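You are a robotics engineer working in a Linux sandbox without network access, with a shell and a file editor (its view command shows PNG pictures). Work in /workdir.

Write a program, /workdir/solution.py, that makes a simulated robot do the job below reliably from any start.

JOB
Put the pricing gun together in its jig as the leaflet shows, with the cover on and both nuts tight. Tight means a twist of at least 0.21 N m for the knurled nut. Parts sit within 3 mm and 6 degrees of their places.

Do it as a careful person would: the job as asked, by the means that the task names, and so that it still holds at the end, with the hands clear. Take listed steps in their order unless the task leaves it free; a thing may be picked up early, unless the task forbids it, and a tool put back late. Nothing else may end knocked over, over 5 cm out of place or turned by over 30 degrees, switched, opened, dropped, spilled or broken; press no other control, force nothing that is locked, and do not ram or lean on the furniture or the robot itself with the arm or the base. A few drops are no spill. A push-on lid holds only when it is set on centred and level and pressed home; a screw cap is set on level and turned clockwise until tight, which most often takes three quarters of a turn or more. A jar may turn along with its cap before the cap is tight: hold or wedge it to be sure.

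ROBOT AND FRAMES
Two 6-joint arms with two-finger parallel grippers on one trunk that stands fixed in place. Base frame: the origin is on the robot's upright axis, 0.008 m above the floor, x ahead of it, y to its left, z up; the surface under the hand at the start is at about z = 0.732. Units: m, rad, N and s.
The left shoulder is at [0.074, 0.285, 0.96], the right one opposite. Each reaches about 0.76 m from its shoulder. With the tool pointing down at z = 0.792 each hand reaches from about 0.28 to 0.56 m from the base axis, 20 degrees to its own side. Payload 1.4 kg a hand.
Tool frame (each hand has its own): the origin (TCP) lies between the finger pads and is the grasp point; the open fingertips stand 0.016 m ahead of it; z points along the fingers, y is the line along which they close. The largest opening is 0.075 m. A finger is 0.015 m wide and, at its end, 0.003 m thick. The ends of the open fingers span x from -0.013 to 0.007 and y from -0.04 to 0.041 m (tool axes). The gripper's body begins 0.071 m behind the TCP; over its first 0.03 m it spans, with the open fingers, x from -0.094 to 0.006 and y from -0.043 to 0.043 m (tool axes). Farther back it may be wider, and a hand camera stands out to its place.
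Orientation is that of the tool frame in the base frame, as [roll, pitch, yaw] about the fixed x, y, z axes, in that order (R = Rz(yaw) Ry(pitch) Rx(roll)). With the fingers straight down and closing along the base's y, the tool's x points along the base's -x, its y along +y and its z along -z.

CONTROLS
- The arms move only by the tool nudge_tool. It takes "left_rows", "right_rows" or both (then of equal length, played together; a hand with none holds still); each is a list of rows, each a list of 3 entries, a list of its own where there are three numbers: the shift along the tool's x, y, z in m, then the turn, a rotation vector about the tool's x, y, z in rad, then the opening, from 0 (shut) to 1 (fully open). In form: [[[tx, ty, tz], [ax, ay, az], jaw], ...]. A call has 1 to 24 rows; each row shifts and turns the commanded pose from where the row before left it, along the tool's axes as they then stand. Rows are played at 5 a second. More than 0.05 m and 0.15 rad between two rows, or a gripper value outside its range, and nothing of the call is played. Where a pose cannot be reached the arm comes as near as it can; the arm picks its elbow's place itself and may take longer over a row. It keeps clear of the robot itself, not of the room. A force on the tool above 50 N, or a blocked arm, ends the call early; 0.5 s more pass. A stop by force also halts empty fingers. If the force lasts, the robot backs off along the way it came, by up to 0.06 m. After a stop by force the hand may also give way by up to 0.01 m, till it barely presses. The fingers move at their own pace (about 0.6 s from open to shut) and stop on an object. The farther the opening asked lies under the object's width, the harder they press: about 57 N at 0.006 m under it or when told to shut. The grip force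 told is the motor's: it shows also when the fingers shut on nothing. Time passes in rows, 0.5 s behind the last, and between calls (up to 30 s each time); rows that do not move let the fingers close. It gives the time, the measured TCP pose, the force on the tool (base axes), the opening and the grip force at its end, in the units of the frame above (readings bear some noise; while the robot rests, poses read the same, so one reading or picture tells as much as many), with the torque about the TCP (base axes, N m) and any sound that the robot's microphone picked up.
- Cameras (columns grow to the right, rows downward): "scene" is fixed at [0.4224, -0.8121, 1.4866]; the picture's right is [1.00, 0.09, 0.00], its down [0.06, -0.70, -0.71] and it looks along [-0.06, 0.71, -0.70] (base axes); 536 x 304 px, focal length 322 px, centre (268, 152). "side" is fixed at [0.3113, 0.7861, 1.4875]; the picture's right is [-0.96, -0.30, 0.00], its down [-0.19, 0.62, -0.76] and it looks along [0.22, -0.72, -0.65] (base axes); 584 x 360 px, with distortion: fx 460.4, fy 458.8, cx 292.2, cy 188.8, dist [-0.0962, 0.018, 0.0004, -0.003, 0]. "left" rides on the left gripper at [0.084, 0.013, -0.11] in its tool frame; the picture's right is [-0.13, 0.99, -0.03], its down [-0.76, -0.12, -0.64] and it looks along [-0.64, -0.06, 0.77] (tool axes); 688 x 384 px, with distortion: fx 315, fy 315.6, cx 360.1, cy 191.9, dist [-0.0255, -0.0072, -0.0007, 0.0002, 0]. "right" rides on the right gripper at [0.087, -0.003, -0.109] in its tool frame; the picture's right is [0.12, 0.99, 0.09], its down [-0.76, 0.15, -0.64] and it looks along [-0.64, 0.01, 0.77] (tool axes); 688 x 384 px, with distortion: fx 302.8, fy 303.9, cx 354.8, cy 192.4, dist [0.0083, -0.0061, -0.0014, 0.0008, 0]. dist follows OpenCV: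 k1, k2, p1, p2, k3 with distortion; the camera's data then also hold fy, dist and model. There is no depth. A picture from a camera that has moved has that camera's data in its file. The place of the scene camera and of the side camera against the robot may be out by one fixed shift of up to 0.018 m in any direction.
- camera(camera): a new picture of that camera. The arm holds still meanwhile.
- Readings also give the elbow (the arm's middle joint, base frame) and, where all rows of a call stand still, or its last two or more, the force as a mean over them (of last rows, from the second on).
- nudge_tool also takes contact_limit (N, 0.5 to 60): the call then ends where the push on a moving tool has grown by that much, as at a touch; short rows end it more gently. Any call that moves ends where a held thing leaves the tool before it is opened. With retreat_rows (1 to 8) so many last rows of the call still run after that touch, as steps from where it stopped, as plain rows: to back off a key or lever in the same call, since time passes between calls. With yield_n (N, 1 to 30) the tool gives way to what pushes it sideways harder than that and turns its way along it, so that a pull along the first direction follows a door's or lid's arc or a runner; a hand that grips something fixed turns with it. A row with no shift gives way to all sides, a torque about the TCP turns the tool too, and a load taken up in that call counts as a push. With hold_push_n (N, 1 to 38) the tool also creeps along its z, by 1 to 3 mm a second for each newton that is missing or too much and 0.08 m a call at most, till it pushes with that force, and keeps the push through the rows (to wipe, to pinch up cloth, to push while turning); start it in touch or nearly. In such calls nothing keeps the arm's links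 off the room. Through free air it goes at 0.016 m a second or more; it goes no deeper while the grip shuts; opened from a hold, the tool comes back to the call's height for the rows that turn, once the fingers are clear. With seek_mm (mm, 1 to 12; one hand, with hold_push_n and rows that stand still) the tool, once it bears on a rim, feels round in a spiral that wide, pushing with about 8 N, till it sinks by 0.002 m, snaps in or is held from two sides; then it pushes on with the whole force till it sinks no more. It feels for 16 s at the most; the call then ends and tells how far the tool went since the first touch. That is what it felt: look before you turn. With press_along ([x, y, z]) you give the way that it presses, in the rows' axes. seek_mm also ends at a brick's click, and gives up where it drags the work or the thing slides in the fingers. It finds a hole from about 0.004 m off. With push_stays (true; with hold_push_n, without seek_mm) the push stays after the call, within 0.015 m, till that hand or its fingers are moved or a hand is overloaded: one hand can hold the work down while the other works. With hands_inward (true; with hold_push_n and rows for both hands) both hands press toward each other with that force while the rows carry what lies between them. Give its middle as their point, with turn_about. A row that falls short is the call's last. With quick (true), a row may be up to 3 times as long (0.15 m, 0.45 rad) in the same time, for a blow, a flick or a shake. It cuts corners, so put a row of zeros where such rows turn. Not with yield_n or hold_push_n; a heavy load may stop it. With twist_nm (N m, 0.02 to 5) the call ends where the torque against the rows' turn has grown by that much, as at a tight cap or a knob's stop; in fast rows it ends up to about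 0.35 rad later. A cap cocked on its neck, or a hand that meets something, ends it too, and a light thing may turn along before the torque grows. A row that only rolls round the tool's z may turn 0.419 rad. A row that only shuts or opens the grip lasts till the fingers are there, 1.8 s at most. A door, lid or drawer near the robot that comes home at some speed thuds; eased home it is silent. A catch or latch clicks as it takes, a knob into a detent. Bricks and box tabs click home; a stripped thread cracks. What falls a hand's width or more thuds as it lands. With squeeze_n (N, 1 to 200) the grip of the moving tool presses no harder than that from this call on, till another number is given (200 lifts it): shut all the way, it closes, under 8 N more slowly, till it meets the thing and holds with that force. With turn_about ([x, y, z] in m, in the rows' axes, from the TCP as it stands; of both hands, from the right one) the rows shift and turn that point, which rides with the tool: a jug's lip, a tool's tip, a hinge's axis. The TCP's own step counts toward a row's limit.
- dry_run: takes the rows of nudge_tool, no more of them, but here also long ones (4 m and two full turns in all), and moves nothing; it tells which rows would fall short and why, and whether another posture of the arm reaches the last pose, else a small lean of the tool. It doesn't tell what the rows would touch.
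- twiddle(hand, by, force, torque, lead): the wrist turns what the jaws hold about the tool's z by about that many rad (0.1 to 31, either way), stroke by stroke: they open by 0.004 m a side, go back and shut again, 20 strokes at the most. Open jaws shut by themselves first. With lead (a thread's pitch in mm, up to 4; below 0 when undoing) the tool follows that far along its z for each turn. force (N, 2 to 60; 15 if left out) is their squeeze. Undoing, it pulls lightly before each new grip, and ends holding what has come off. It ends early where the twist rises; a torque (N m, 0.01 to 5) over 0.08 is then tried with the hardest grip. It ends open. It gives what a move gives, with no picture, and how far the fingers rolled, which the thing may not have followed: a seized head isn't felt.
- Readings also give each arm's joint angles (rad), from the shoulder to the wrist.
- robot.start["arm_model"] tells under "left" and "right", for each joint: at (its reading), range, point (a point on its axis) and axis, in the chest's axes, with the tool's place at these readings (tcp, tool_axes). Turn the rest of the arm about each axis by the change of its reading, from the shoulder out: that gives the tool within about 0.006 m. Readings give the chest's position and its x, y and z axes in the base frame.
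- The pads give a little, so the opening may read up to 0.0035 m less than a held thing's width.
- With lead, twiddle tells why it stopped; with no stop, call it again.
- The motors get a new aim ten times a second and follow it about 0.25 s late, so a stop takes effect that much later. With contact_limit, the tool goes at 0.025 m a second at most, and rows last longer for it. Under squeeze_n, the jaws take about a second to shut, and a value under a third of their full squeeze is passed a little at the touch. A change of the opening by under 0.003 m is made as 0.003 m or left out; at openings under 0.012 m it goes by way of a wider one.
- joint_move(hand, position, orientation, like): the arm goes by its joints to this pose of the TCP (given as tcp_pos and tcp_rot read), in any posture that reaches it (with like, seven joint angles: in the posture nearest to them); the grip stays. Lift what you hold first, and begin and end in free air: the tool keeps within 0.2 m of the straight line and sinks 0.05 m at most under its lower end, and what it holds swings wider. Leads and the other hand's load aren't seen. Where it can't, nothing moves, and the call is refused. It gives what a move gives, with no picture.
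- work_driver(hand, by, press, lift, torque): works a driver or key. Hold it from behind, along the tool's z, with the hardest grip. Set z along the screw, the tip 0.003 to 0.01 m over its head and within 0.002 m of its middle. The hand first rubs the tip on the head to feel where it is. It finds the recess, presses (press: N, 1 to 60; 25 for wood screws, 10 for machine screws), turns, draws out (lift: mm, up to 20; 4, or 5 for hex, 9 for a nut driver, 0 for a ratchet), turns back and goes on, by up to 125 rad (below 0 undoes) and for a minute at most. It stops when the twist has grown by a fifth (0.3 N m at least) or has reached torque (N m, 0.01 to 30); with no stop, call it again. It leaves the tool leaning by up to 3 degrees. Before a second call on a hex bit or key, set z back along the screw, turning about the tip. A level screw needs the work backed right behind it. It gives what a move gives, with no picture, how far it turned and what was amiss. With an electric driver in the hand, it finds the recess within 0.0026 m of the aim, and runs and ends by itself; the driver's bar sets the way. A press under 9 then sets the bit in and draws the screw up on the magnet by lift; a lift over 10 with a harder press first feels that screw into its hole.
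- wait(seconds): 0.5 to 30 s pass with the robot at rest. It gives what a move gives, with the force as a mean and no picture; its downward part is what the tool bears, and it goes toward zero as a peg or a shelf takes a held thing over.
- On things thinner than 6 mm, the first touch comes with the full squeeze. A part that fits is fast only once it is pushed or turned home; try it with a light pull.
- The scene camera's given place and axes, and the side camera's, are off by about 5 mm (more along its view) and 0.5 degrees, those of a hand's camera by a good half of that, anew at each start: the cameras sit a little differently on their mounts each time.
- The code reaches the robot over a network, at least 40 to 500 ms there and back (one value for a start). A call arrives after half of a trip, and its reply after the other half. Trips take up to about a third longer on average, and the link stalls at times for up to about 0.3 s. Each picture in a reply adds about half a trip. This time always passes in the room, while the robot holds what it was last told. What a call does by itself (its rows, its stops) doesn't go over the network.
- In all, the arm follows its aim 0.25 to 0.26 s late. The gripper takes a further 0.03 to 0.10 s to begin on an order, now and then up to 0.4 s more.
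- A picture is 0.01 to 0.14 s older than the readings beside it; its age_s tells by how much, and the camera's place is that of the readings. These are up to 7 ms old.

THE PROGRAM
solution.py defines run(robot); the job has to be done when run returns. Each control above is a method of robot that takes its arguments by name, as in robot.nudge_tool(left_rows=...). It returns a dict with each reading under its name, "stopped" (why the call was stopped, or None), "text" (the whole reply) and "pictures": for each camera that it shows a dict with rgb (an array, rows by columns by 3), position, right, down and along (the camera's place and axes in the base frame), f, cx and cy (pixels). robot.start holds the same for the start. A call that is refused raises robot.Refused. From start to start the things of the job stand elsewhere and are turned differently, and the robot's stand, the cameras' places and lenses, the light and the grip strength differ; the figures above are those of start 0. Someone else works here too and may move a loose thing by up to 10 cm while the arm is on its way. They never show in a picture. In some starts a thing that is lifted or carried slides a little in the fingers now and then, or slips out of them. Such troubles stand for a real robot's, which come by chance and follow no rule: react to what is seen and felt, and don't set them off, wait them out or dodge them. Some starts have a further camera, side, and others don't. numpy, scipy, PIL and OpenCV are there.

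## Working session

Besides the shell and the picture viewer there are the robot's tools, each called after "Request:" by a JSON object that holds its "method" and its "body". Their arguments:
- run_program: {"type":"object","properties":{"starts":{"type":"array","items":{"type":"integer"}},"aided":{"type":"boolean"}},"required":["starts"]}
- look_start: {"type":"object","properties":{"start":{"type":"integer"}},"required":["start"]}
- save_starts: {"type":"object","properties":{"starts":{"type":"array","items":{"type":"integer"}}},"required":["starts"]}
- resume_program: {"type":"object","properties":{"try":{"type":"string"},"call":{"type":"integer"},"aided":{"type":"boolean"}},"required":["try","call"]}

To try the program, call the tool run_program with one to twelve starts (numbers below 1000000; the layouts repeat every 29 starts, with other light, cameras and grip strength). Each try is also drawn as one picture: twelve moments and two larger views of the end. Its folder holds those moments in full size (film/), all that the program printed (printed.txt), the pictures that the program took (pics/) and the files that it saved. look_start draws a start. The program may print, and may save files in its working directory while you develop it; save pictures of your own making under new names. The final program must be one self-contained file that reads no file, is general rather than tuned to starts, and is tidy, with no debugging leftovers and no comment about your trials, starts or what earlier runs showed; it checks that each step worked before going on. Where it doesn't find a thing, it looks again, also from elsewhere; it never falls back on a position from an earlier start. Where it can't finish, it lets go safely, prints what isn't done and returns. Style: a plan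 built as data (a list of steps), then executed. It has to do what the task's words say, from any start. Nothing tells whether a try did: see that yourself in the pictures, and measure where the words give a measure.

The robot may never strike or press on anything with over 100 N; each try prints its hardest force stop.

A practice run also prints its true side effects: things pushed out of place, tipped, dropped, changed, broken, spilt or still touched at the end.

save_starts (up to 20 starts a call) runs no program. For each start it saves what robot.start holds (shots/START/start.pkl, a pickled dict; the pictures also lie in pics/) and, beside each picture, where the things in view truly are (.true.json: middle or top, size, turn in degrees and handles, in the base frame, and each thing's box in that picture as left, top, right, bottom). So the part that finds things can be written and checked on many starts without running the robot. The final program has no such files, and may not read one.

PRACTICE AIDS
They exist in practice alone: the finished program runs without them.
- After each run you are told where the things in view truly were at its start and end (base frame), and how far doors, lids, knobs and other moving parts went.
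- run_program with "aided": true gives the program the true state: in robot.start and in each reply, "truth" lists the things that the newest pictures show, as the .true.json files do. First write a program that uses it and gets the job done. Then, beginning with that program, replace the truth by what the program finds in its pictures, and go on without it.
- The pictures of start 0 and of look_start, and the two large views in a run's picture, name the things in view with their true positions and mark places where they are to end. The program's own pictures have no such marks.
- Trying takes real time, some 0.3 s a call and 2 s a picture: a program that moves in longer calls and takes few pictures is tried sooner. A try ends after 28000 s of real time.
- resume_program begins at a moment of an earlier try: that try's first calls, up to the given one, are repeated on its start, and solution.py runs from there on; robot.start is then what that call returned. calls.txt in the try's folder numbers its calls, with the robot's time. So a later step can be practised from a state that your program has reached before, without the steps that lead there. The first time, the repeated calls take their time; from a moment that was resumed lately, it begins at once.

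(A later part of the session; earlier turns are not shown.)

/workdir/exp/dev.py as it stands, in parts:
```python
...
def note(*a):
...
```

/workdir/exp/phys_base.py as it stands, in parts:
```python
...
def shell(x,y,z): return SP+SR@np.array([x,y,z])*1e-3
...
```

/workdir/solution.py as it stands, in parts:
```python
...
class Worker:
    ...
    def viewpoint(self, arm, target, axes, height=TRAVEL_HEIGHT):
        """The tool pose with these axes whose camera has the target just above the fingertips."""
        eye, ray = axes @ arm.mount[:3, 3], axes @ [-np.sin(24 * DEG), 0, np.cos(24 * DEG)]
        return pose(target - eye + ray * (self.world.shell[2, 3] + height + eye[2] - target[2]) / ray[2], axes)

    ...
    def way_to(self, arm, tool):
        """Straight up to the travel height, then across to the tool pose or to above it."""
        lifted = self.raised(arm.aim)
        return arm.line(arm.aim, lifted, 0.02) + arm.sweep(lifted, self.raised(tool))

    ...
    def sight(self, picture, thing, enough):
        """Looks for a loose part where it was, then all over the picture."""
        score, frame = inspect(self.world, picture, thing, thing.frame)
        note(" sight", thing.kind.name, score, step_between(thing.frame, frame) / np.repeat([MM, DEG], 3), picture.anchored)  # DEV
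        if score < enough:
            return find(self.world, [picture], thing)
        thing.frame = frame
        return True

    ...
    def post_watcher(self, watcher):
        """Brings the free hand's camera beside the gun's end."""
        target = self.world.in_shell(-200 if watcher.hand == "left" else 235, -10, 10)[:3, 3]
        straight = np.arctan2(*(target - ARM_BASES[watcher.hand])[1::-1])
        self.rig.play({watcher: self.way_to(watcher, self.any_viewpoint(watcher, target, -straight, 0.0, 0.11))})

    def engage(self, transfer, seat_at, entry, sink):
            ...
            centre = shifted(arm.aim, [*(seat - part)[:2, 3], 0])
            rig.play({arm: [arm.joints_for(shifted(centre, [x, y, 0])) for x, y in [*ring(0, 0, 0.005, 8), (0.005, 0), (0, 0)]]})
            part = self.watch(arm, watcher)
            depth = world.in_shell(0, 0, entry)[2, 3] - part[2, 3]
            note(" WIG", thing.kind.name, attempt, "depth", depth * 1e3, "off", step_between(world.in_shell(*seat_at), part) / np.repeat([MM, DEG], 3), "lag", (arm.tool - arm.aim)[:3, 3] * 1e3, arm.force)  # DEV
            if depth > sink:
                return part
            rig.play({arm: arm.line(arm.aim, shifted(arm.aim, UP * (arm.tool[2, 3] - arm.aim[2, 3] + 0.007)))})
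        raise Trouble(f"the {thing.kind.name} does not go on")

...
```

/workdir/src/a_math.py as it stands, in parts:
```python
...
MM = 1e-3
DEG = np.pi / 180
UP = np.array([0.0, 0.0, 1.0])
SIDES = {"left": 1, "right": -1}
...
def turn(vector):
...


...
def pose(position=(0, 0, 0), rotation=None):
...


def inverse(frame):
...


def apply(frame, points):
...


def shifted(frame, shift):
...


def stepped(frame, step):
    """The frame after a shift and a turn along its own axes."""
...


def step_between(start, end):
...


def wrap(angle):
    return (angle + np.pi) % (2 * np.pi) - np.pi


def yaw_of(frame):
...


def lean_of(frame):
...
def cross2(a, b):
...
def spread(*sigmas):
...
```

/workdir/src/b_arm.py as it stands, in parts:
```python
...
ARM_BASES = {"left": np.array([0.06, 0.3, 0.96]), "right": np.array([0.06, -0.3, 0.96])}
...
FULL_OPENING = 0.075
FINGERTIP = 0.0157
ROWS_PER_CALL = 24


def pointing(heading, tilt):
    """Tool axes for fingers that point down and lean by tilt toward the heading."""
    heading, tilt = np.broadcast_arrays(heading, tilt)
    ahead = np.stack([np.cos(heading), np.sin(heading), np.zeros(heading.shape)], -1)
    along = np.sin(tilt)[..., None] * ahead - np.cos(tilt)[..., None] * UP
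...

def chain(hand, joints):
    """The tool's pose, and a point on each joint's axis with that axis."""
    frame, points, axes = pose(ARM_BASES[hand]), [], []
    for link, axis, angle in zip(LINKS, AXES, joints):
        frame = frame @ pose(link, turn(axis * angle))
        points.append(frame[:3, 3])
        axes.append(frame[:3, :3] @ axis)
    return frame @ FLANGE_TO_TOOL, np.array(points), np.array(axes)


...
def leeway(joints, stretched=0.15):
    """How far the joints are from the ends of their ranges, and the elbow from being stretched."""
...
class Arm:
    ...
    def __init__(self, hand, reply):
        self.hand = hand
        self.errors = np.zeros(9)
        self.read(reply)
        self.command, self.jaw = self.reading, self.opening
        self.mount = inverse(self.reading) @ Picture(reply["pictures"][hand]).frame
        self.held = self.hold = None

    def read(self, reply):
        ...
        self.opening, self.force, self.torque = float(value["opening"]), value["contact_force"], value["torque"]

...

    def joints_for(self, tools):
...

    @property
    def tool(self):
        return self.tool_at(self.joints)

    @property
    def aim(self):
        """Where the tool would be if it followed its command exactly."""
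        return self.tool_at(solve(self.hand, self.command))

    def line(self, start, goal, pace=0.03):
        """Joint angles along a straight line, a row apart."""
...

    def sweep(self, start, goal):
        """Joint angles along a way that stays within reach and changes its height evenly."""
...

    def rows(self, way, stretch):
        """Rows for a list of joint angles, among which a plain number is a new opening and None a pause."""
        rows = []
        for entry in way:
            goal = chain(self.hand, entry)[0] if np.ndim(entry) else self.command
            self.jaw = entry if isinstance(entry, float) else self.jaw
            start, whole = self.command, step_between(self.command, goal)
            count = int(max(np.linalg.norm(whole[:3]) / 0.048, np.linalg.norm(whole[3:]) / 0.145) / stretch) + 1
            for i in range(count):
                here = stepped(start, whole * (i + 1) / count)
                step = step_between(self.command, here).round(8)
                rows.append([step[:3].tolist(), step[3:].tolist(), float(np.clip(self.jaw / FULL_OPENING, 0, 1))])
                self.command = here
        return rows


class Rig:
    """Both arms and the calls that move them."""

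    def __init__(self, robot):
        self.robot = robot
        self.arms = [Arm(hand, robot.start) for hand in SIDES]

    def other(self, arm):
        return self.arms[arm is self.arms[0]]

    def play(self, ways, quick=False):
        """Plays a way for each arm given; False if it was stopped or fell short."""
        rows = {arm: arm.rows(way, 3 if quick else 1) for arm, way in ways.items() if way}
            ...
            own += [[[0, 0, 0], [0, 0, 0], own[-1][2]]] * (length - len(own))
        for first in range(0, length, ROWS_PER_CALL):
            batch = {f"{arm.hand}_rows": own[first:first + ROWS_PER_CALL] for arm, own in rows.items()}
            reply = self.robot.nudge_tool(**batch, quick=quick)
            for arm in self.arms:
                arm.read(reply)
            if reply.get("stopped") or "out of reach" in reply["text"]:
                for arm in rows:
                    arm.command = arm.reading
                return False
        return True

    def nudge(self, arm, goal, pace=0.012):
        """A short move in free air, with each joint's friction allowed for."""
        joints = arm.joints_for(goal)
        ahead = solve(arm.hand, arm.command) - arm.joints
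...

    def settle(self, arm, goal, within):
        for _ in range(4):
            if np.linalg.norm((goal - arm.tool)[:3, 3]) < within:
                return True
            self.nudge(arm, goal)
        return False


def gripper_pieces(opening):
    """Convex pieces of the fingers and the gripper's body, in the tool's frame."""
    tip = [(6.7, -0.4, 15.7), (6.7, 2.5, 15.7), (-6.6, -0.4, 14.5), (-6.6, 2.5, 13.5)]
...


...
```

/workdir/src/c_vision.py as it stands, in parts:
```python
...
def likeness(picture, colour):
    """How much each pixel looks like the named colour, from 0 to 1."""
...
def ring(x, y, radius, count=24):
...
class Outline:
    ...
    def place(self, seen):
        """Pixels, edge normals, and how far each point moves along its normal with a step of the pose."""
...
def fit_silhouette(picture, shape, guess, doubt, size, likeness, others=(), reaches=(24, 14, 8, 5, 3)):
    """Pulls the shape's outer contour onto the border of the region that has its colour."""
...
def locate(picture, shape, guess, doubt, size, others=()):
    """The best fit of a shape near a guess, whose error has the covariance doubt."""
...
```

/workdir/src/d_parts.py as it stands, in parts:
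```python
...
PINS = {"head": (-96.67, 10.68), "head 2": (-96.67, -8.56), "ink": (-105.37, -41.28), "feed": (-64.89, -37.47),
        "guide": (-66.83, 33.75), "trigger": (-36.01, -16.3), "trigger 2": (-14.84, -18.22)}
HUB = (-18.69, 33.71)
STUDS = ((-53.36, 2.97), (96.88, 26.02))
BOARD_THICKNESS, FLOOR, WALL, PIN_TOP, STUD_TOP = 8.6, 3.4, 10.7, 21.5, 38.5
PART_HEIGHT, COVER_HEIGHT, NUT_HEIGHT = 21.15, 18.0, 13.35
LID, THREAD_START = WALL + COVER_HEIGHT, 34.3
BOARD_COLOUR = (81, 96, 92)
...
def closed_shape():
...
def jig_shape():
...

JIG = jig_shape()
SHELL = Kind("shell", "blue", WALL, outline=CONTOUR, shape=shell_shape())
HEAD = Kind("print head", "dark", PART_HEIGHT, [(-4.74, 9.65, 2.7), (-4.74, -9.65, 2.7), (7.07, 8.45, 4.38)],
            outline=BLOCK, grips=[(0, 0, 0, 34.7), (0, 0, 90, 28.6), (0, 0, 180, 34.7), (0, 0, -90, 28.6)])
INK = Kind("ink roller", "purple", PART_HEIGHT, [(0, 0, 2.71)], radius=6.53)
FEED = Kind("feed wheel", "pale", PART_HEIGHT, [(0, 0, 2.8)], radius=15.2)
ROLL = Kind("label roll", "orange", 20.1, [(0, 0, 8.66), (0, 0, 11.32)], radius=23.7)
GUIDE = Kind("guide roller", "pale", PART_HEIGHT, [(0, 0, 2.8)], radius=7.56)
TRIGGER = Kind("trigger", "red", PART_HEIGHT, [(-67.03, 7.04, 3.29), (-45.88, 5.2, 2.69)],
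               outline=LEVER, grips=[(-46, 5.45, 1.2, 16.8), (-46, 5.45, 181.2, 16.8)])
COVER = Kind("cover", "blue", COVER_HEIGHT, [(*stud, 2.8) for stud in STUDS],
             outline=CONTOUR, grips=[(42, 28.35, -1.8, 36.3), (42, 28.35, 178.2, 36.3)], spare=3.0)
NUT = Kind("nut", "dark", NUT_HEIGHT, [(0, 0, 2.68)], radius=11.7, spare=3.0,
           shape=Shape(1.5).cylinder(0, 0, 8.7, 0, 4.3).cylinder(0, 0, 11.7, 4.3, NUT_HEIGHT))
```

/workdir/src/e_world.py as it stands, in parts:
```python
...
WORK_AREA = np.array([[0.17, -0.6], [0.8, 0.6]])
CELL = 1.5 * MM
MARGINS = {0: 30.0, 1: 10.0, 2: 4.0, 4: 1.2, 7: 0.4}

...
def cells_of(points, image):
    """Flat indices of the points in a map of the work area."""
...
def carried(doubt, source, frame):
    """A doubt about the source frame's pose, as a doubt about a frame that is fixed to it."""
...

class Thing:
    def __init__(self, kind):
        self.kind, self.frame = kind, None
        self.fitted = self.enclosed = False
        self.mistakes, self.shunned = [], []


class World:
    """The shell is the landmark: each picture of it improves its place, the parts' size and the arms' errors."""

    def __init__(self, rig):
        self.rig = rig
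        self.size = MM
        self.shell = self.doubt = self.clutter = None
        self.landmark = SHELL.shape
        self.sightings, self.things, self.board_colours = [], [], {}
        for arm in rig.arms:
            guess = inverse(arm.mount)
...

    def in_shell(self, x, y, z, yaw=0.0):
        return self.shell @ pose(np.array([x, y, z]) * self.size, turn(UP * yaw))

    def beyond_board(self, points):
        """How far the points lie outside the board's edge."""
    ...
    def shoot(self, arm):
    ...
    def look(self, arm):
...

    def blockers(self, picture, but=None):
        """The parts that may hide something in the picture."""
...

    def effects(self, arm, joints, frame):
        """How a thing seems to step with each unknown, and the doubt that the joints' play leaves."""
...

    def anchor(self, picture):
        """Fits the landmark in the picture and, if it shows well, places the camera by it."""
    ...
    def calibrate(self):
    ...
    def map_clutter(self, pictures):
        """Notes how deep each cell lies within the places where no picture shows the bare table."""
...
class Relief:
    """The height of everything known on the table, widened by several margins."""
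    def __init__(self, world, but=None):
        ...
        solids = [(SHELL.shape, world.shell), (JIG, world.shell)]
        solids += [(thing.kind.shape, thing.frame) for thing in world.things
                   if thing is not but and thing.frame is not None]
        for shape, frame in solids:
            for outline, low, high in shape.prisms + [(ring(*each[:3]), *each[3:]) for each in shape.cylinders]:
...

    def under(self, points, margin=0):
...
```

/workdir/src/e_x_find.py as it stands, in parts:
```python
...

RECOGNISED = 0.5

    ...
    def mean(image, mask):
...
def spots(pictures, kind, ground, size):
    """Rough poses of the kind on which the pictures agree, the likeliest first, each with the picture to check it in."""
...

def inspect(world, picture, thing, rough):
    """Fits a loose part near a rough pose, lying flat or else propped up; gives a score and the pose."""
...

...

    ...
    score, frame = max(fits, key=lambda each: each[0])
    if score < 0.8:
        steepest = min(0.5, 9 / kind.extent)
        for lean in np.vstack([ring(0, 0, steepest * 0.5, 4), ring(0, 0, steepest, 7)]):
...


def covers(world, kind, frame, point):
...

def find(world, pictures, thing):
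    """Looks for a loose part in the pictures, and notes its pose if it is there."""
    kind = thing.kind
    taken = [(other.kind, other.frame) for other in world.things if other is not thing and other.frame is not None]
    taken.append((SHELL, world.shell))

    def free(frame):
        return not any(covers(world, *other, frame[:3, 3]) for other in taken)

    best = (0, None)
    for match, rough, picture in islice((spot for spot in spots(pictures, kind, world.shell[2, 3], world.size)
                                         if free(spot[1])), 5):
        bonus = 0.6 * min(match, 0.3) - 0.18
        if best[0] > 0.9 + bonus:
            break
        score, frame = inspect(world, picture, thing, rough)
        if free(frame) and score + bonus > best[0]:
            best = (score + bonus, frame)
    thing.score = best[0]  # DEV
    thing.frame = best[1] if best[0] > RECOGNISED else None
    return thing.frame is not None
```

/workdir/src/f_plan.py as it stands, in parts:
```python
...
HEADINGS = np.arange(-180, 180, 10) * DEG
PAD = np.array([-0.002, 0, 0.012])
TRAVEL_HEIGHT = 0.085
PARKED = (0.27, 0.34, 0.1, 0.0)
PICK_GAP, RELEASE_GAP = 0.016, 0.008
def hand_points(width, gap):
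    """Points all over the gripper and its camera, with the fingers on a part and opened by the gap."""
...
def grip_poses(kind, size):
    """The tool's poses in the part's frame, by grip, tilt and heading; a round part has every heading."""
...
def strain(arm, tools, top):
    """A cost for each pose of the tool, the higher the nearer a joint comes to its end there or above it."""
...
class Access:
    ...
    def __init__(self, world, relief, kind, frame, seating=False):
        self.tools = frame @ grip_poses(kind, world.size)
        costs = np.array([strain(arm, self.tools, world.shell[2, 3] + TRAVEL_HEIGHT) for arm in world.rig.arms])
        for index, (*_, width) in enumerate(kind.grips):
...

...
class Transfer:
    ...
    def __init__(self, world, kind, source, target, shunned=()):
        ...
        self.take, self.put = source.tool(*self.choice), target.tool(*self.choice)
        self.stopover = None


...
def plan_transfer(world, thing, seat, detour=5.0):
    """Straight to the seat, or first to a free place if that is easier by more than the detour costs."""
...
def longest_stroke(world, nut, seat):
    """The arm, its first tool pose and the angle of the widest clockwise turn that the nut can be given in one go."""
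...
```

```bash
cd /workdir && python - <<'EOF'
import re
p='src/b_arm.py';s=open(p).read()
s=s.replace('''ROWS_PER_CALL = 24

''','''ROWS_PER_CALL = 24


class Trouble(Exception):
    """A step did not work out."""

''',1)
s=s.replace("FINGERTIP = 0.0157\n","")
s=s.replace("        self.held = self.hold = None\n","        self.held = self.hold = self.transfer = None\n")
a=s.index('    def rows(self');b=s.index('class Rig')
s=s[:a]+'''    def rows(self, way, stretch):
        """Rows for a list of joint angles, among which a plain number is a new opening and None a pause."""
        rows, here, jaw = [], self.command, self.jaw
        for entry in way:
            jaw = entry if isinstance(entry, float) else jaw
            start, whole = here, step_between(here, chain(self.hand, entry)[0] if np.ndim(entry) else here)
            count = int(max(np.linalg.norm(whole[:3]) / 0.048, np.linalg.norm(whole[3:]) / 0.145) / stretch) + 1
            for i in range(count):
                step = step_between(here, stepped(start, whole * (i + 1) / count)).round(8)
                rows.append([step[:3].tolist(), step[3:].tolist(), float(np.clip(jaw / FULL_OPENING, 0, 1))])
                here = stepped(here, step)
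        return rows

    def follow(self, rows, stopped):
        """Keeps track of the command, which a stop sets back to the reading."""
        for shift, rotation, jaw in rows:
            self.command, self.jaw = stepped(self.command, shift + rotation), jaw * FULL_OPENING
        if stopped:
            self.command = self.reading

    def check_load(self):
        if self.held and self.opening < self.transfer.width - 0.006:
            thing, self.held = self.held, None
            thing.lose(self.tool)
            raise Trouble(f"the {thing.kind.name} slipped out of the fingers")


'''+s[b:]
a=s.index('        for first in range(0, length');b=s.index('    def nudge')
s=s[:a]+'''        for first in range(0, length, ROWS_PER_CALL):
            batch = {arm: own[first:first + ROWS_PER_CALL] for arm, own in rows.items()}
            reply = self.robot.nudge_tool(**{f"{arm.hand}_rows": own for arm, own in batch.items()}, quick=quick)
            stopped = bool(reply.get("stopped")) or "out of reach" in reply["text"]
            for arm in self.arms:
                arm.read(reply)
                arm.follow(batch.get(arm, ()), stopped and arm in batch)
            for arm in self.arms:
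                arm.check_load()
            if stopped:
                return False
        return True

'''+s[b:]
a=s.index('    def settle');b=s.index('def gripper_pieces')
s=s[:a]+'''    def settle(self, arm, goal, within):
        """Nudges till the tool is at the goal or something holds it up; gives the distance that is left."""
        for _ in range(4):
            if distance(goal, arm.tool) < within or arm.tool[2, 3] - arm.aim[2, 3] > 0.007:
                break
            self.nudge(arm, goal)
        return distance(goal, arm.tool)


'''+s[b:]
open(p,'w').write(s)

p='src/a_math.py';s=open(p).read()
s=s.replace('''def wrap(angle)''','''def distance(first, second):
    return np.linalg.norm((first - second)[:3, 3])


def wrap(angle)''')
open(p,'w').write(s)

p='src/e_world.py';s=open(p).read()
a=s.index('class Thing');b=s.index('class World')
s=s[:a]+'''class Thing:
    """A part: its pose where that is known, its seat once it is fitted, and what went wrong with it so far."""

    def __init__(self, kind):
        self.kind = kind
        self.frame = self.seat = self.last_place = None
        self.mistakes, self.shunned = [], []

    def lose(self, near):
        self.frame, self.seat, self.last_place = None, None, near[:3, 3]


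'''+s[b:]
s=s.replace('''        self.shell = self.doubt = self.clutter = None
        self.landmark = SHELL.shape
        self.sightings, self.things, self.board_colours = [], [], {}
''','''        self.shell = pose(UP * (TABLE_HEIGHT + BOARD_THICKNESS * MM))
        self.doubt = self.clutter = None
        self.sightings, self.board_colours = [], {}
        self.things = [Thing(kind) for kind in (COVER, TRIGGER, ROLL, HEAD, FEED, INK, GUIDE, NUT, NUT)]
''')
s=s.replace('''    def in_shell(self''','''    @property
    def closed(self):
        return any(thing.kind is COVER and thing.seat for thing in self.things)

    @property
    def landmark(self):
        return CLOSED_GUN if self.closed else SHELL.shape

    def in_shell(self''')
a=s.index('    def blockers');b=s.index('    def effects')
s=s[:a]+'''    def known(self, but=None):
        """The parts whose poses are known, brought up to date."""
        for thing in self.things:
            if thing.seat:
                thing.frame = self.in_shell(*thing.seat)
        for arm in self.rig.arms:
            if arm.held:
                arm.held.frame = arm.tool @ arm.hold
        return [thing for thing in self.things if thing is not but and thing.frame is not None]

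    def blockers(self, picture, but=None):
        """The parts that may hide something in the picture."""
        return [(thing.kind.shape, inverse(picture.frame) @ thing.frame) for thing in self.known(but)
                if thing.kind is NUT or not self.closed]

'''+s[b:]
s=s.replace('''        solids += [(thing.kind.shape, thing.frame) for thing in world.things
                   if thing is not but and thing.frame is not None]
''','''        solids += [(thing.kind.shape, thing.frame) for thing in world.known(but)]
''')
s=s.replace("CELL = 1.5 * MM\n","TABLE_HEIGHT = 0.736\nCELL = 1.5 * MM\n")
open(p,'w').write(s)

p='src/d_parts.py';s=open(p).read()
s=s.replace("JIG = jig_shape()","JIG, CLOSED_GUN = jig_shape(), closed_shape()")
s=s.replace("LID, THREAD_START = WALL + COVER_HEIGHT, 34.3","LID, THREAD_START, PITCH = WALL + COVER_HEIGHT, 34.3, 0.8")
open(p,'w').write(s)

p='src/e_x_find.py';s=open(p).read()
s=s.replace("RECOGNISED = 0.5","RECOGNISED, SUSPECTED = 0.5, 0.25")
s=s.replace('''    if score < 0.8:
''','''    if score < 0.8 and uneven(world, thing, frame):
''')
s=s.replace('''def inspect(''','''def uneven(world, thing, frame):
    """Whether there is anything near that the part might be propped up on."""
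    relief, hull = Relief(world, but=thing), apply(frame, thing.kind.hull * world.size)
    return relief.under(hull, 7).max() > relief.under(hull).min() + 0.002 or np.abs(world.beyond_board(hull)).min() < 0.01


def inspect(''')
a=s.index('def find(')
s=s[:a]+'''def find(world, pictures, thing):
    """Looks for a loose part in the pictures and notes its pose if it is there; gives the places where it may be."""
    kind, found = thing.kind, [(0, None)]
    taken = [(other.kind, other.frame) for other in world.known(but=thing)] + [(SHELL, world.shell)]

    def free(frame):
        return not any(covers(world, *other, frame[:3, 3]) for other in taken)

    for match, rough, picture in islice((spot for spot in spots(pictures, kind, world.shell[2, 3], world.size)
                                         if free(spot[1])), 5):
        bonus = 0.6 * min(match, 0.3) - 0.18
        if found[0][0] > 0.9 + bonus:
            break
        score, frame = inspect(world, picture, thing, rough)
        if free(frame):
            found.append((score + bonus - 0.08 * sum(distance(frame, old) < 0.012 for old in thing.mistakes), frame))
            found.sort(key=lambda each: -each[0])
    thing.frame = found[0][1] if found[0][0] > RECOGNISED else None
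    thing.score = found[0][0]  # DEV
    note("find", kind.name, [round(float(s), 2) for s, _ in found[:3]], None if found[0][1] is None else (found[0][1][:3, 3] * 1e3, round(yaw_of(found[0][1]) / DEG), round(lean_of(found[0][1]) / DEG)))  # DEV
    return [frame[:3, 3] for score, frame in found if score > SUSPECTED]


def height_over(world, picture, thing, seat):
    """How high a part stands right over its seat; infinite if the picture does not show it there."""
    frame, slack = world.in_shell(*seat), 0.35 * MM if picture.anchored else 2 * MM
    doubt = spread(slack, slack, 4 * MM, *[min(0.01, 0.5 / thing.kind.extent)] * 3)
    fit = locate(picture, thing.kind.shape, inverse(picture.frame) @ frame, doubt, world.size, world.blockers(picture, thing))
    note("  over", thing.kind.name, fit.support, fit.count, step_between(frame, picture.frame @ fit.seen) / np.repeat([MM, DEG], 3), picture.anchored)  # DEV
    return (picture.frame @ fit.seen)[2, 3] - frame[2, 3] if fit.support > 0.5 and fit.count > 20 else np.inf


def held_pose(world, picture):
    """The pose of the part in the hand that took the picture. If it has slid in the fingers, its hold is renewed."""
    arm = picture.arm
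    guess, tool = inverse(arm.mount) @ arm.hold, picture.frame @ inverse(arm.mount)
    pinch = pose(apply(tool, PAD), pointing(heading_of(tool), 0.0))

    def fitted(*sigmas):
        return locate(picture, arm.held.kind.shape, guess, carried(spread(*sigmas), pinch, tool @ arm.hold), world.size)

    fit = fitted(2 * MM, 0.7 * MM, 0.4 * MM, 0.4 * DEG, DEG, DEG)
    note("  hold", fit.support, fit.visible, step_between(np.eye(4), arm.mount @ fit.seen @ inverse(arm.hold)) / np.repeat([MM, DEG], 3))  # DEV
    if fit.support < 0.75:
        slid = fitted(5 * MM, 0.7 * MM, 5 * MM, DEG, 7 * DEG, DEG)
        note("  slid?", slid.support, slid.visible, step_between(np.eye(4), arm.mount @ slid.seen @ inverse(arm.hold)) / np.repeat([MM, DEG], 3))  # DEV
        if slid.support > max(fit.support + 0.12, 0.5):
            note("  SLID")  # DEV
            fit, arm.hold = slid, arm.mount @ slid.seen
    return picture.frame @ fit.seen
'''
open(p,'w').write(s)
p='src/b_arm.py';s=open(p).read()
s=s.replace('''def chain(hand''','''def heading_of(tool):
    return np.arctan2(-tool[0, 1], tool[1, 1])


def chain(hand''')
open(p,'w').write(s)

p='src/f_plan.py';s=open(p).read()
s=s.replace("PAD = np.array([-0.002, 0, 0.012])\n","")
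s=s.replace("        self.tools = frame @ grip_poses(kind, world.size)\n","        self.frame, self.tools = frame, frame @ grip_poses(kind, world.size)\n")
s=s.replace("        self.stopover = None\n","        self.origin, self.stopover = source.frame, None\n")
open(p,'w').write(s)
p='src/b_arm.py';s=open(p).read()
s=s.replace("ROWS_PER_CALL = 24\n","PAD = np.array([-0.002, 0, 0.012])\nROWS_PER_CALL = 24\n")
open(p,'w').write(s)
EOF
cp src/g_skills.py exp/g_old.py
cat > src/g_skills.py <<'EOF'


# ---------------------------------------------------------------- getting about and looking

OVERVIEWS = ((0.31, 0.13, -0.1, -0.15), (0.48, 0.14, -0.1, 0.18), (0.5, 0.3, 0.05, 0.15), (0.32, 0.33, 0.05, -0.15))
OVERVIEW_HEIGHT = 0.93
SHUT, NEARLY_SHUT = 0.0, 0.002


def overview(arm, x, y, heading, tilt):
    side = SIDES[arm.hand]
    return pose([x, side * y, OVERVIEW_HEIGHT], pointing(side * heading, tilt))


class Scout:
    """Moves the hands about above the work and finds things with their cameras."""

    def __init__(self, robot):
        self.rig = Rig(robot)
        self.world = World(self.rig)
        self.sways = cycle((0.0, 0.35, -0.35))

    def viewpoint(self, arm, target, axes, height=TRAVEL_HEIGHT):
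        """The tool pose with these axes whose camera has the target just above the fingertips."""
        eye, ray = axes @ arm.mount[:3, 3], axes @ [-np.sin(24 * DEG), 0, np.cos(24 * DEG)]
        return pose(target - eye + ray * (self.world.shell[2, 3] + height + eye[2] - target[2]) / ray[2], axes)

    def viewpoints(self, arm, target, views):
        """A tool pose within reach and clear of clutter for each (angle aside, least tilt, height) that has one."""
        straight = np.arctan2(*(target - ARM_BASES[arm.hand])[1::-1])
        clutter, points = self.world.clutter, hand_points(0, 0)
        for aside, least, height in views:
            for tilt in np.arange(least, 0.8, 0.05):
                tool = self.viewpoint(arm, target, pointing(straight + aside, tilt), height)
                if strain(arm, tool, tool[2, 3]) < 5 and clutter.ravel()[cells_of(apply(tool, points), clutter)].max() < 0.015:
                    yield tool
                    break

    def raised(self, tool):
        return shifted(tool, UP * max(self.world.shell[2, 3] + TRAVEL_HEIGHT - tool[2, 3], 0))

    def way_to(self, arm, tool):
        """Straight up to the travel height, then across to the tool pose or to above it."""
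        lifted = self.raised(arm.aim)
        return arm.line(arm.aim, lifted, 0.02) + arm.sweep(lifted, self.raised(tool))

    def go(self, arm, tool, *opening):
        if not any(self.rig.play({arm: self.way_to(arm, tool) + list(opening)}) for _ in range(3)):
            raise Trouble(f"the {arm.hand} arm does not get through")

    def park(self, arm):
        if distance(arm.aim, overview(arm, *PARKED)) > 0.02:
            self.go(arm, overview(arm, *PARKED))

    def travel(self, arm, tool, *opening):
        self.park(self.rig.other(arm))
        self.go(arm, tool, *opening)

    def close_looks(self, target, asides=(0.0, 0.7, -0.7), arm=None):
        """Pictures of a place from several sides, each taken only when it is asked for."""
        arm = arm or self.rig.arms[int(target[1] < 0)]
        for tool in self.viewpoints(arm, target, [(aside, -0.1, 0.1) for aside in asides]):
            self.travel(arm, tool, NEARLY_SHUT)
            yield self.world.look(arm)

    def survey(self):
        """Pictures of the whole table, each time from a little elsewhere."""
        pictures, sway, arms = [], next(self.sways), self.rig.arms
        for arm in arms:
            if arm.aim[2, 3] < OVERVIEW_HEIGHT - 0.03:
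                self.park(arm)
        for x, y, heading, tilt in OVERVIEWS:
            self.rig.play({arm: [NEARLY_SHUT] + arm.sweep(arm.aim, overview(arm, x, y, heading + sway, tilt)) for arm in arms})
            pictures += [self.world.shoot(arm) for arm in arms]
        return pictures

    def find_shell(self, pictures):
        world, fits = self.world, []
        doubt = spread(0.012, 0.012, 0.012, 0.04, 0.04, 0.12)
        level = world.shell[2, 3] + world.closed * COVER_HEIGHT * world.size
        found = [spot for picture in pictures for spot in islice(spots([picture], SHELL, level, world.size), 2)]
        for _, frame, picture in sorted(found, key=lambda spot: -spot[0])[:14]:
            guess = inverse(picture.frame) @ shifted(frame, UP * (world.shell[2, 3] - level))
            start = fit_silhouette(picture, world.landmark, guess, doubt, world.size, likeness(picture, "blue"))
            fits.append((locate(picture, world.landmark, start, doubt / 6, world.size), picture))
        fits = [(fit, picture) for fit, picture in fits if fit.support > 0.5]
        if not fits:
            raise Trouble("the gun's shell is not to be seen")
        fit, picture = max(fits, key=lambda each: each[0].support * min(each[0].visible, 0.6))
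        frame = picture.frame @ fit.seen
        world.shell = pose(frame[:3, 3], turn(UP * yaw_of(frame)))
        world.sightings = [(picture.arm, picture.joints, fit, world.size)]
        world.calibrate()

    def get_bearings(self):
        """Finds the shell, calibrates both arms on it, and notes where the parts lie."""
        world, pictures = self.world, self.survey()
        self.find_shell(pictures)
        for picture in pictures:
            world.anchor(picture)
        self.take_stock(pictures)
        for arm in self.rig.arms:
            views = ((0.0, 0.0, 0.12), (0.7, 0.1, 0.09), (-0.7, 0.35, 0.09))
            for tool in self.viewpoints(arm, world.in_shell(-20, 0, WALL)[:3, 3], views):
                self.travel(arm, tool)
                world.look(arm)

    def take_stock(self, pictures):
        """Looks for all loose parts anew; gives for each the places where it may be."""
        loose = [thing for thing in self.world.things if not thing.seat]
        for thing in loose:
            thing.frame = None
        suspects = {thing: find(self.world, pictures, thing) for thing in loose}
        self.world.map_clutter(pictures)
        return suspects

    def search(self, thing):
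        """Looks for a part from above, then closely wherever it may be, then closely all over the table."""
        world, pictures = self.world, self.survey()
        for picture in pictures:
            world.anchor(picture)
        likely = self.take_stock(pictures)[thing][:3] + [thing.last_place] * (thing.last_place is not None)
        places = [(place[:2], (0.0, 0.7)) for place in likely]
        places += [((x, y), (0.0,)) for y in (-0.38, -0.12, 0.12, 0.38) for x in (0.36, 0.5, 0.64)]
        looks = (picture for place, asides in places for picture in self.close_looks(np.r_[place, world.shell[2, 3]], asides))
        while thing.frame is None:
            picture = next(looks, None)
            if picture is None:
                raise Trouble(f"the {thing.kind.name} is nowhere to be seen")
            find(world, [picture], thing)


# ---------------------------------------------------------------- turning a nut

TIGHT, RISING = 0.34, 0.17


class Strokes:
    """Turns a nut on its stud by hand: grip, turn clockwise, open, swing back."""

    def __init__(self, scout, nut, seat):
        self.rig, self.world, self.seat = scout.rig, scout.world, seat
        self.centre = self.world.in_shell(*seat)
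        self.arm, first, self.span = longest_stroke(self.world, nut, self.centre)
        note("strokes", self.arm.hand, self.span / DEG, np.arcsin(-first[2, 0]) / DEG)  # DEV
        self.grip = inverse(self.centre) @ shifted(first, UP * 1.5 * MM)
        self.width = NUT.grips[0][3] * self.world.size
        self.angle, self.lead = 0.0, np.zeros(6)
        scout.travel(self.arm, first, self.width + PICK_GAP)
        self.rig.nudge(self.arm, shifted(first, UP * 0.025))
        self.aim_anew()
        self.rig.settle(self.arm, self.tool_at(0), 0.002)
        self.lead[:5] = step_between(self.tool_at(0), self.arm.aim)[:5]

    def aim_anew(self):
        picture = self.world.look(self.arm)
        self.centre[:3, 3] = (picture.to_arm @ self.world.in_shell(*self.seat))[:3, 3]
        note(" aim", (self.centre - self.world.in_shell(*self.seat))[:3, 3] * 1e3, picture.anchored)  # DEV

    def tool_at(self, angle):
        return self.centre @ pose(rotation=turn(-UP * angle)) @ self.grip

    def swing(self, end, pace, *opening):
        angles = np.linspace(self.angle, end, int(abs(end - self.angle) / pace) + 2)[1:]
        way = [self.arm.joints_for(stepped(self.tool_at(angle), self.lead)) for angle in angles]
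        done = self.rig.play({self.arm: list(opening) + way}, quick=True)
        middle = self.span / 2
        self.angle = end if done else middle + wrap(heading_of(self.tool_at(middle)) - heading_of(self.arm.tool))
        note(" swing", end, done, "open", (self.arm.opening - self.width) * 1e3, "twist", self.twist(), self.arm.force, step_between(self.tool_at(self.angle), self.arm.tool) / np.repeat([MM, DEG], 3))  # DEV
        return done

    def swing_back(self):
        """Opens and returns to the stroke's beginning; the lead learns how far the soft joints trail there."""
        if not (self.swing(0.0, 0.42, self.width + PICK_GAP) and self.rig.play({self.arm: [None]})):
            raise Trouble("the hand is held up beside the nut")
        self.lead[:5] += 0.5 * step_between(self.arm.tool, self.tool_at(0))[:5].clip(-0.01, 0.01)
        self.lead[:3] = self.lead[:3].clip(-0.012, 0.012)

    def twist(self):
        """The torque with which the nut resists."""
        return self.arm.torque[2] + cross2((self.arm.tool - self.centre)[:3, 3], self.arm.force)

    def run_down(self, angle):
        """Quick strokes with a grip so light that it slips before it can harm the thread."""
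        for count in range(int(angle / self.span)):
            turned = self.swing(self.span, 0.25, self.width - 0.0025)
            free = turned and self.twist() < RISING + 0.05 and self.arm.opening > self.width - 0.0024
            self.swing_back()
            if not free or count % 4 == 0:
                self.aim_anew()
            if not free:
                break

    def pull_tight(self):
        """Short turns with the full grip, till the twist stays high."""
        twists = []
        for _ in range(int(55 / self.span)):
            self.rig.play({self.arm: [SHUT]})
            while self.angle < self.span - 0.1:
                step = 0.4 if twists and max(twists[-2:]) < RISING else 0.15
                if not self.swing(min(self.angle + step, self.span), 0.21) or abs(self.arm.opening - self.width) > 0.004:
                    raise Trouble("the fingers lost the nut")
                twists.append(self.twist())
                if np.mean(twists[-3:]) > TIGHT or twists[-1] > TIGHT + 0.12 or sum(twists[-15:]) > 15 * (TIGHT - 0.05):
                    note("TIGHT", np.array(twists[-8:]))  # DEV
                    return
            self.swing_back()
            self.aim_anew()
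        raise Trouble("the nut does not get tight")


# ---------------------------------------------------------------- fitting parts

SEATED = 0.0025
PROBES = np.array([(0, 0), (0, 0), (1.5, 0), (-1.5, 0), (0, 1.5), (0, -1.5)]) * MM


class Fitter(Scout):
    """Takes the parts and puts them where they belong."""

    def next_part(self, kind, seat):
        """The part of this kind that is on the seat already, or else a loose one."""
        things = [thing for thing in self.world.things if thing.kind is kind and (not thing.seat or thing.seat[:2] == seat[:2])]
        return min(things, key=lambda thing: (not thing.seat, thing.frame is None))

    def sight(self, picture, thing, enough):
        """Looks for a loose part where it was, then all over the picture."""
        score, frame = inspect(self.world, picture, thing, thing.frame)
        note(" sight", thing.kind.name, score, step_between(thing.frame, frame) / np.repeat([MM, DEG], 3), picture.anchored)  # DEV
        if score > enough:
            thing.frame = frame
            return
        thing.mistakes.append(thing.frame)
        thing.lose(thing.frame)
        find(self.world, [picture], thing)
        raise Trouble(f"the {thing.kind.name} is not where it was")

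    def pick(self, thing, transfer):
        arm, world, kind = transfer.arm, self.world, thing.kind
        grip = inverse(thing.frame) @ transfer.take
        self.travel(arm, self.viewpoint(arm, apply(transfer.take, PAD), transfer.take[:3, :3]), transfer.width + PICK_GAP)
        for lift, enough in (((kind.height - kind.spare + 10) * world.size, 0.4), (0.0, 0.27)):
            picture = world.look(arm)
            self.sight(picture, thing, enough)
            change = step_between(transfer.take, thing.frame @ grip)
            if np.linalg.norm(change[:3]) > 0.012 or np.linalg.norm(change[3:]) > 0.17:
                raise Trouble(f"the {kind.name} lies otherwise than it seemed")
            goal = shifted(picture.to_arm @ thing.frame @ grip, UP * lift)
            self.rig.nudge(arm, goal)
        if self.rig.settle(arm, goal, 0.0015) < 0.004:
            note(" at grip", (arm.tool - goal)[:3, 3] * 1e3, arm.force)  # DEV
            self.rig.play({arm: [SHUT]})
        note(" shut", arm.opening * 1e3, transfer.width * 1e3)  # DEV
        if not -0.004 < arm.opening - transfer.width < 0.0025:
            thing.shunned.append(transfer.choice)
            thing.mistakes.append(thing.frame)
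            self.release(arm, transfer.width + PICK_GAP)
            raise Trouble(f"the fingers did not close on the {kind.name}")
        arm.held, arm.transfer = thing, transfer
        arm.hold = inverse(arm.tool) @ picture.to_arm @ thing.frame
        arm.hold[1, 3] = inverse(grip)[1, 3]
        picture = world.look(arm)
        arm.hold = arm.mount @ inverse(picture.frame) @ held_pose(world, picture)

    def release(self, arm, opening):
        arm.held = None
        self.rig.play({arm: [opening, None] + arm.line(arm.aim, self.raised(arm.aim), 0.015)})

    def watch(self, arm, watcher):
        """A new picture from the watcher's camera, and the pose of the arm's part in it."""
        picture = self.world.look(watcher)
        if watcher is arm:
            return picture, held_pose(self.world, picture)
        guess = inverse(picture.frame) @ arm.tool @ arm.hold
        fit = locate(picture, arm.held.kind.shape, guess, spread(*[3 * MM] * 3, *[DEG] * 3), self.world.size)
        note("  watch", fit.support, fit.visible, step_between(guess, fit.seen) / np.repeat([MM, DEG], 3), picture.anchored)  # DEV
        return (picture, picture.frame @ fit.seen) if fit.support > 0.5 else self.watch(arm, arm)

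    @staticmethod
    def aligned(arm, part, place):
        """The tool pose that brings the held part from where it is to the place."""
        axes = turn(UP * yaw_of(part)) if arm.held.kind.round else place[:3, :3]
        return pose(place[:3, 3], axes) @ inverse(part) @ arm.tool

    def set_down(self, arm, tool, place):
        thing = arm.held
        self.travel(arm, tool)
        for height in (0.008, -0.002):
            _, part = self.watch(arm, arm)
            self.rig.nudge(arm, self.aligned(arm, part, shifted(place, UP * height)))
        self.release(arm, arm.transfer.width + PICK_GAP)
        thing.frame = place

    def fetch(self, thing, seat, only_stopover=False):
        """Takes the part in a grip that suits its seat, by way of a handier place if need be."""
        for _ in range(3):
            if thing.frame is None:
                self.search(thing)
            transfer = plan_transfer(self.world, thing, self.world.in_shell(*seat))
            note("plan", thing.kind.name, transfer.arm.hand, np.arcsin(-transfer.take[2, 0]) / DEG, transfer.cost, transfer.stopover is not None)  # DEV
            if not np.isfinite(transfer.cost):
                break
            if transfer.stopover is not None or not only_stopover:
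                self.pick(thing, transfer)
            if transfer.stopover is None:
                return transfer
            self.set_down(transfer.arm, transfer.put, transfer.stopover)
        thing.mistakes.append(thing.frame)
        thing.lose(thing.frame)
        raise Trouble(f"there is no way to take the {thing.kind.name}")

    def post_watcher(self, watcher):
        """Brings the free hand's camera beside the gun's end."""
        target = self.world.in_shell(-200 if watcher.hand == "left" else 235, -10, WALL)[:3, 3]
        tools = (self.viewpoint(watcher, target, pointing(0.0, tilt), 0.11) for tilt in np.arange(0, 0.8, 0.05))
        self.go(watcher, max(tools, key=lambda tool: min(leeway(watcher.joints_for(tool)), 0.05)))

    def hover(self, arm, watcher, place, aside):
        """Steers the held part to a place in the shell's frame; gives the tool pose that has it exactly there."""
        for count in range(4):
            picture, part = self.watch(arm, watcher)
            goal = self.aligned(arm, part, shifted(self.world.in_shell(*place), aside))
            miss = (goal - arm.tool)[:3, 3]
            note(" hover", miss * 1e3, step_between(arm.tool, goal)[3:] / DEG, picture.anchored)  # DEV
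            if count == 3 or (np.linalg.norm(miss[:2]) < 0.0015 and abs(miss[2]) < 0.003):
                return goal
            if leeway(arm.joints_for(goal), stretched=-0.2) < -0.05 or not self.rig.nudge(arm, goal):
                raise Trouble(f"the {arm.held.kind.name} cannot be brought over its seat in this grip")

    def wiggle(self, arm, centre, radius):
        circle = [*ring(0, 0, radius, 8), (radius, 0), (0, 0)]
        self.rig.play({arm: [arm.joints_for(shifted(centre, [x, y, 0])) for x, y in circle]})

    def engage(self, arm, watcher, seat, entry):
        """Feels the held part onto its pins, whose tips it meets at the entry height; gives its pose."""
        world, rig, thing = self.world, self.rig, arm.held
        for probe in PROBES:
            aside = turn(UP * heading_of(arm.tool)) @ [*probe, 0]
            goal = self.hover(arm, watcher, (*seat[:2], entry + 5, *seat[3:]), aside)
            rig.nudge(arm, shifted(goal, -0.013 * UP), 0.004)
            for wiggled in (False, True):
                picture, part = self.watch(arm, watcher)
                miss = (world.in_shell(*seat[:2], entry) - part)[:3, 3]
                note(" WIG" if wiggled else " TRY", thing.kind.name, probe * 1e3, "miss", miss * 1e3, "lag", (arm.tool - arm.aim)[:3, 3] * 1e3, arm.force)  # DEV
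                if miss[2] > 0.0034 and (thing.kind is not NUT or height_over(world, picture, thing, seat) < 0.0013):
                    return part
                if not wiggled:
                    self.wiggle(arm, shifted(arm.aim, miss * [1, 1, 0] + aside), 0.005)
            rig.play({arm: arm.line(arm.aim, shifted(arm.aim, UP * (arm.tool[2, 3] - arm.aim[2, 3] + 0.007)))})
        raise Trouble(f"the {thing.kind.name} does not go on")

    def press_home(self, arm, watcher, seat, part):
        height = part[2, 3] - self.world.in_shell(*seat)[2, 3]
        for beyond in (0.005, 0.01, 0.016):
            down = shifted(arm.aim, UP * (arm.tool[2, 3] - arm.aim[2, 3] - height - beyond))
            self.rig.play({arm: arm.line(arm.aim, down, 0.005)})
            if beyond > 0.005:
                self.wiggle(arm, down, 0.004)
            picture, part = self.watch(arm, watcher)
            height = min(height_over(self.world, picture, arm.held, seat), part[2, 3] - self.world.in_shell(*seat)[2, 3] + MM)
            note(" home", height * 1e3, "lag", (arm.tool - arm.aim)[:3, 3] * 1e3, arm.force)  # DEV
            if height < SEATED:
                return
        raise Trouble(f"the {arm.held.kind.name} does not go home")

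    def confirm(self, thing, pictures):
        """Makes sure that a part that was let go is on its seat."""
        for picture in pictures:
            if height_over(self.world, picture, thing, thing.seat) < SEATED:
                return
        thing.lose(self.world.in_shell(*thing.seat))
        raise Trouble(f"the {thing.kind.name} is not on its seat")

    def looks_from(self, arm, seat):
        yield self.world.look(arm)
        yield from self.close_looks(self.world.in_shell(*seat)[:3, 3])

    def lay_ready(self, kind, seats):
        """Moves those parts to a handier place that would be hard to get at later."""
        for thing, seat in zip([thing for thing in self.world.things if thing.kind is kind], seats):
            self.fetch(thing, seat, only_stopover=True)

    def fit(self, kind, seat, entry):
        thing = self.next_part(kind, seat)
        if thing.seat:
            return self.confirm(thing, self.close_looks(self.world.in_shell(*seat)[:3, 3]))
        transfer = self.fetch(thing, seat)
        arm = watcher = transfer.arm
        self.travel(arm, transfer.put)
        if kind is COVER:
            watcher = self.rig.other(arm)
            self.watch(arm, arm)
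            self.post_watcher(watcher)
        part = self.engage(arm, watcher, seat, entry)
        if kind is not NUT:
            self.press_home(arm, watcher, seat, part)
        thing.seat = seat
        self.release(arm, transfer.width + (PICK_GAP if kind in (NUT, COVER) else RELEASE_GAP))
        self.confirm(thing, self.looks_from(watcher, seat))

    def screw_on(self, stud):
        world, start, seat = self.world, (*stud, THREAD_START), (*stud, LID)
        begun = self.next_part(NUT, seat).seat
        self.fit(NUT, start, STUD_TOP)
        nut = self.next_part(NUT, seat)
        strokes = Strokes(self, nut, seat)
        try:
            if not begun:
                strokes.run_down(2 * np.pi * (THREAD_START - LID - 1.1) / PITCH)
            strokes.pull_tight()
        finally:
            self.release(strokes.arm, strokes.width + PICK_GAP)
        if not any(height_over(world, picture, nut, seat) < SEATED for picture in self.looks_from(strokes.arm, seat)):
            raise Trouble("the nut is not down on the cover")
        nut.seat = seat

    def free_hands(self):
        """Puts whatever is still held back where it came from."""
        for arm in self.rig.arms:
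            if arm.held:
                arm.held.shunned.append(arm.transfer.choice)
                self.set_down(arm, arm.transfer.take, arm.transfer.origin)

    def stand_clear(self):
        for arm in self.rig.arms:
            self.park(arm)
EOF
cat > src/h_main.py <<'EOF'


# ---------------------------------------------------------------- the job

PLAN = [
    ("find the jig and the parts", Fitter.get_bearings, ()),
    ("lay the nuts ready", Fitter.lay_ready, (NUT, [(*stud, THREAD_START) for stud in STUDS])),
    ("fit the print head", Fitter.fit, (HEAD, (-91.93, 1.06, FLOOR, 0.0), PIN_TOP)),
    ("fit the ink roller", Fitter.fit, (INK, (*PINS["ink"], FLOOR), PIN_TOP)),
    ("fit the feed wheel", Fitter.fit, (FEED, (*PINS["feed"], FLOOR), PIN_TOP)),
    ("fit the label roll", Fitter.fit, (ROLL, (*HUB, FLOOR), PIN_TOP)),
    ("fit the guide roller", Fitter.fit, (GUIDE, (*PINS["guide"], FLOOR), PIN_TOP)),
    ("fit the trigger", Fitter.fit, (TRIGGER, (31.03, -23.38, FLOOR, -0.2 * DEG), PIN_TOP)),
    ("put the cover on", Fitter.fit, (COVER, (0.0, 0.0, WALL, 0.0), 24.0)),
    ("screw on the nut at the head", Fitter.screw_on, (STUDS[0],)),
    ("screw on the nut at the handle", Fitter.screw_on, (STUDS[1],)),
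    ("take the hands clear", Fitter.stand_clear, ()),
]
ATTEMPTS = 9


def carry_out(fitter, skill, arguments):
    """Repeats a step till its own checks pass; after several failures the bearings are taken anew."""
    for attempt in range(ATTEMPTS):
        try:
            fitter.free_hands()
            if attempt == 5:
                fitter.get_bearings()
            skill(fitter, *arguments)
            return True
        except (Trouble, fitter.rig.robot.Refused) as trouble:
            print(f"  {trouble}")
            note("TROUBLE", trouble)  # DEV
    return False


def run(robot):
    fitter = Fitter(robot)
    for index, (goal, skill, arguments) in enumerate(PLAN):
        print(goal)
        note("STEP", goal)  # DEV
        if not carry_out(fitter, skill, arguments):
            carry_out(fitter, Fitter.stand_clear, ())
            print("Not done:", "; ".join(step[0] for step in PLAN[index:-1]) or goal)
            return
    print("The pricing gun is together, with both nuts tight.")
EOF
```

```text
(no output)
```

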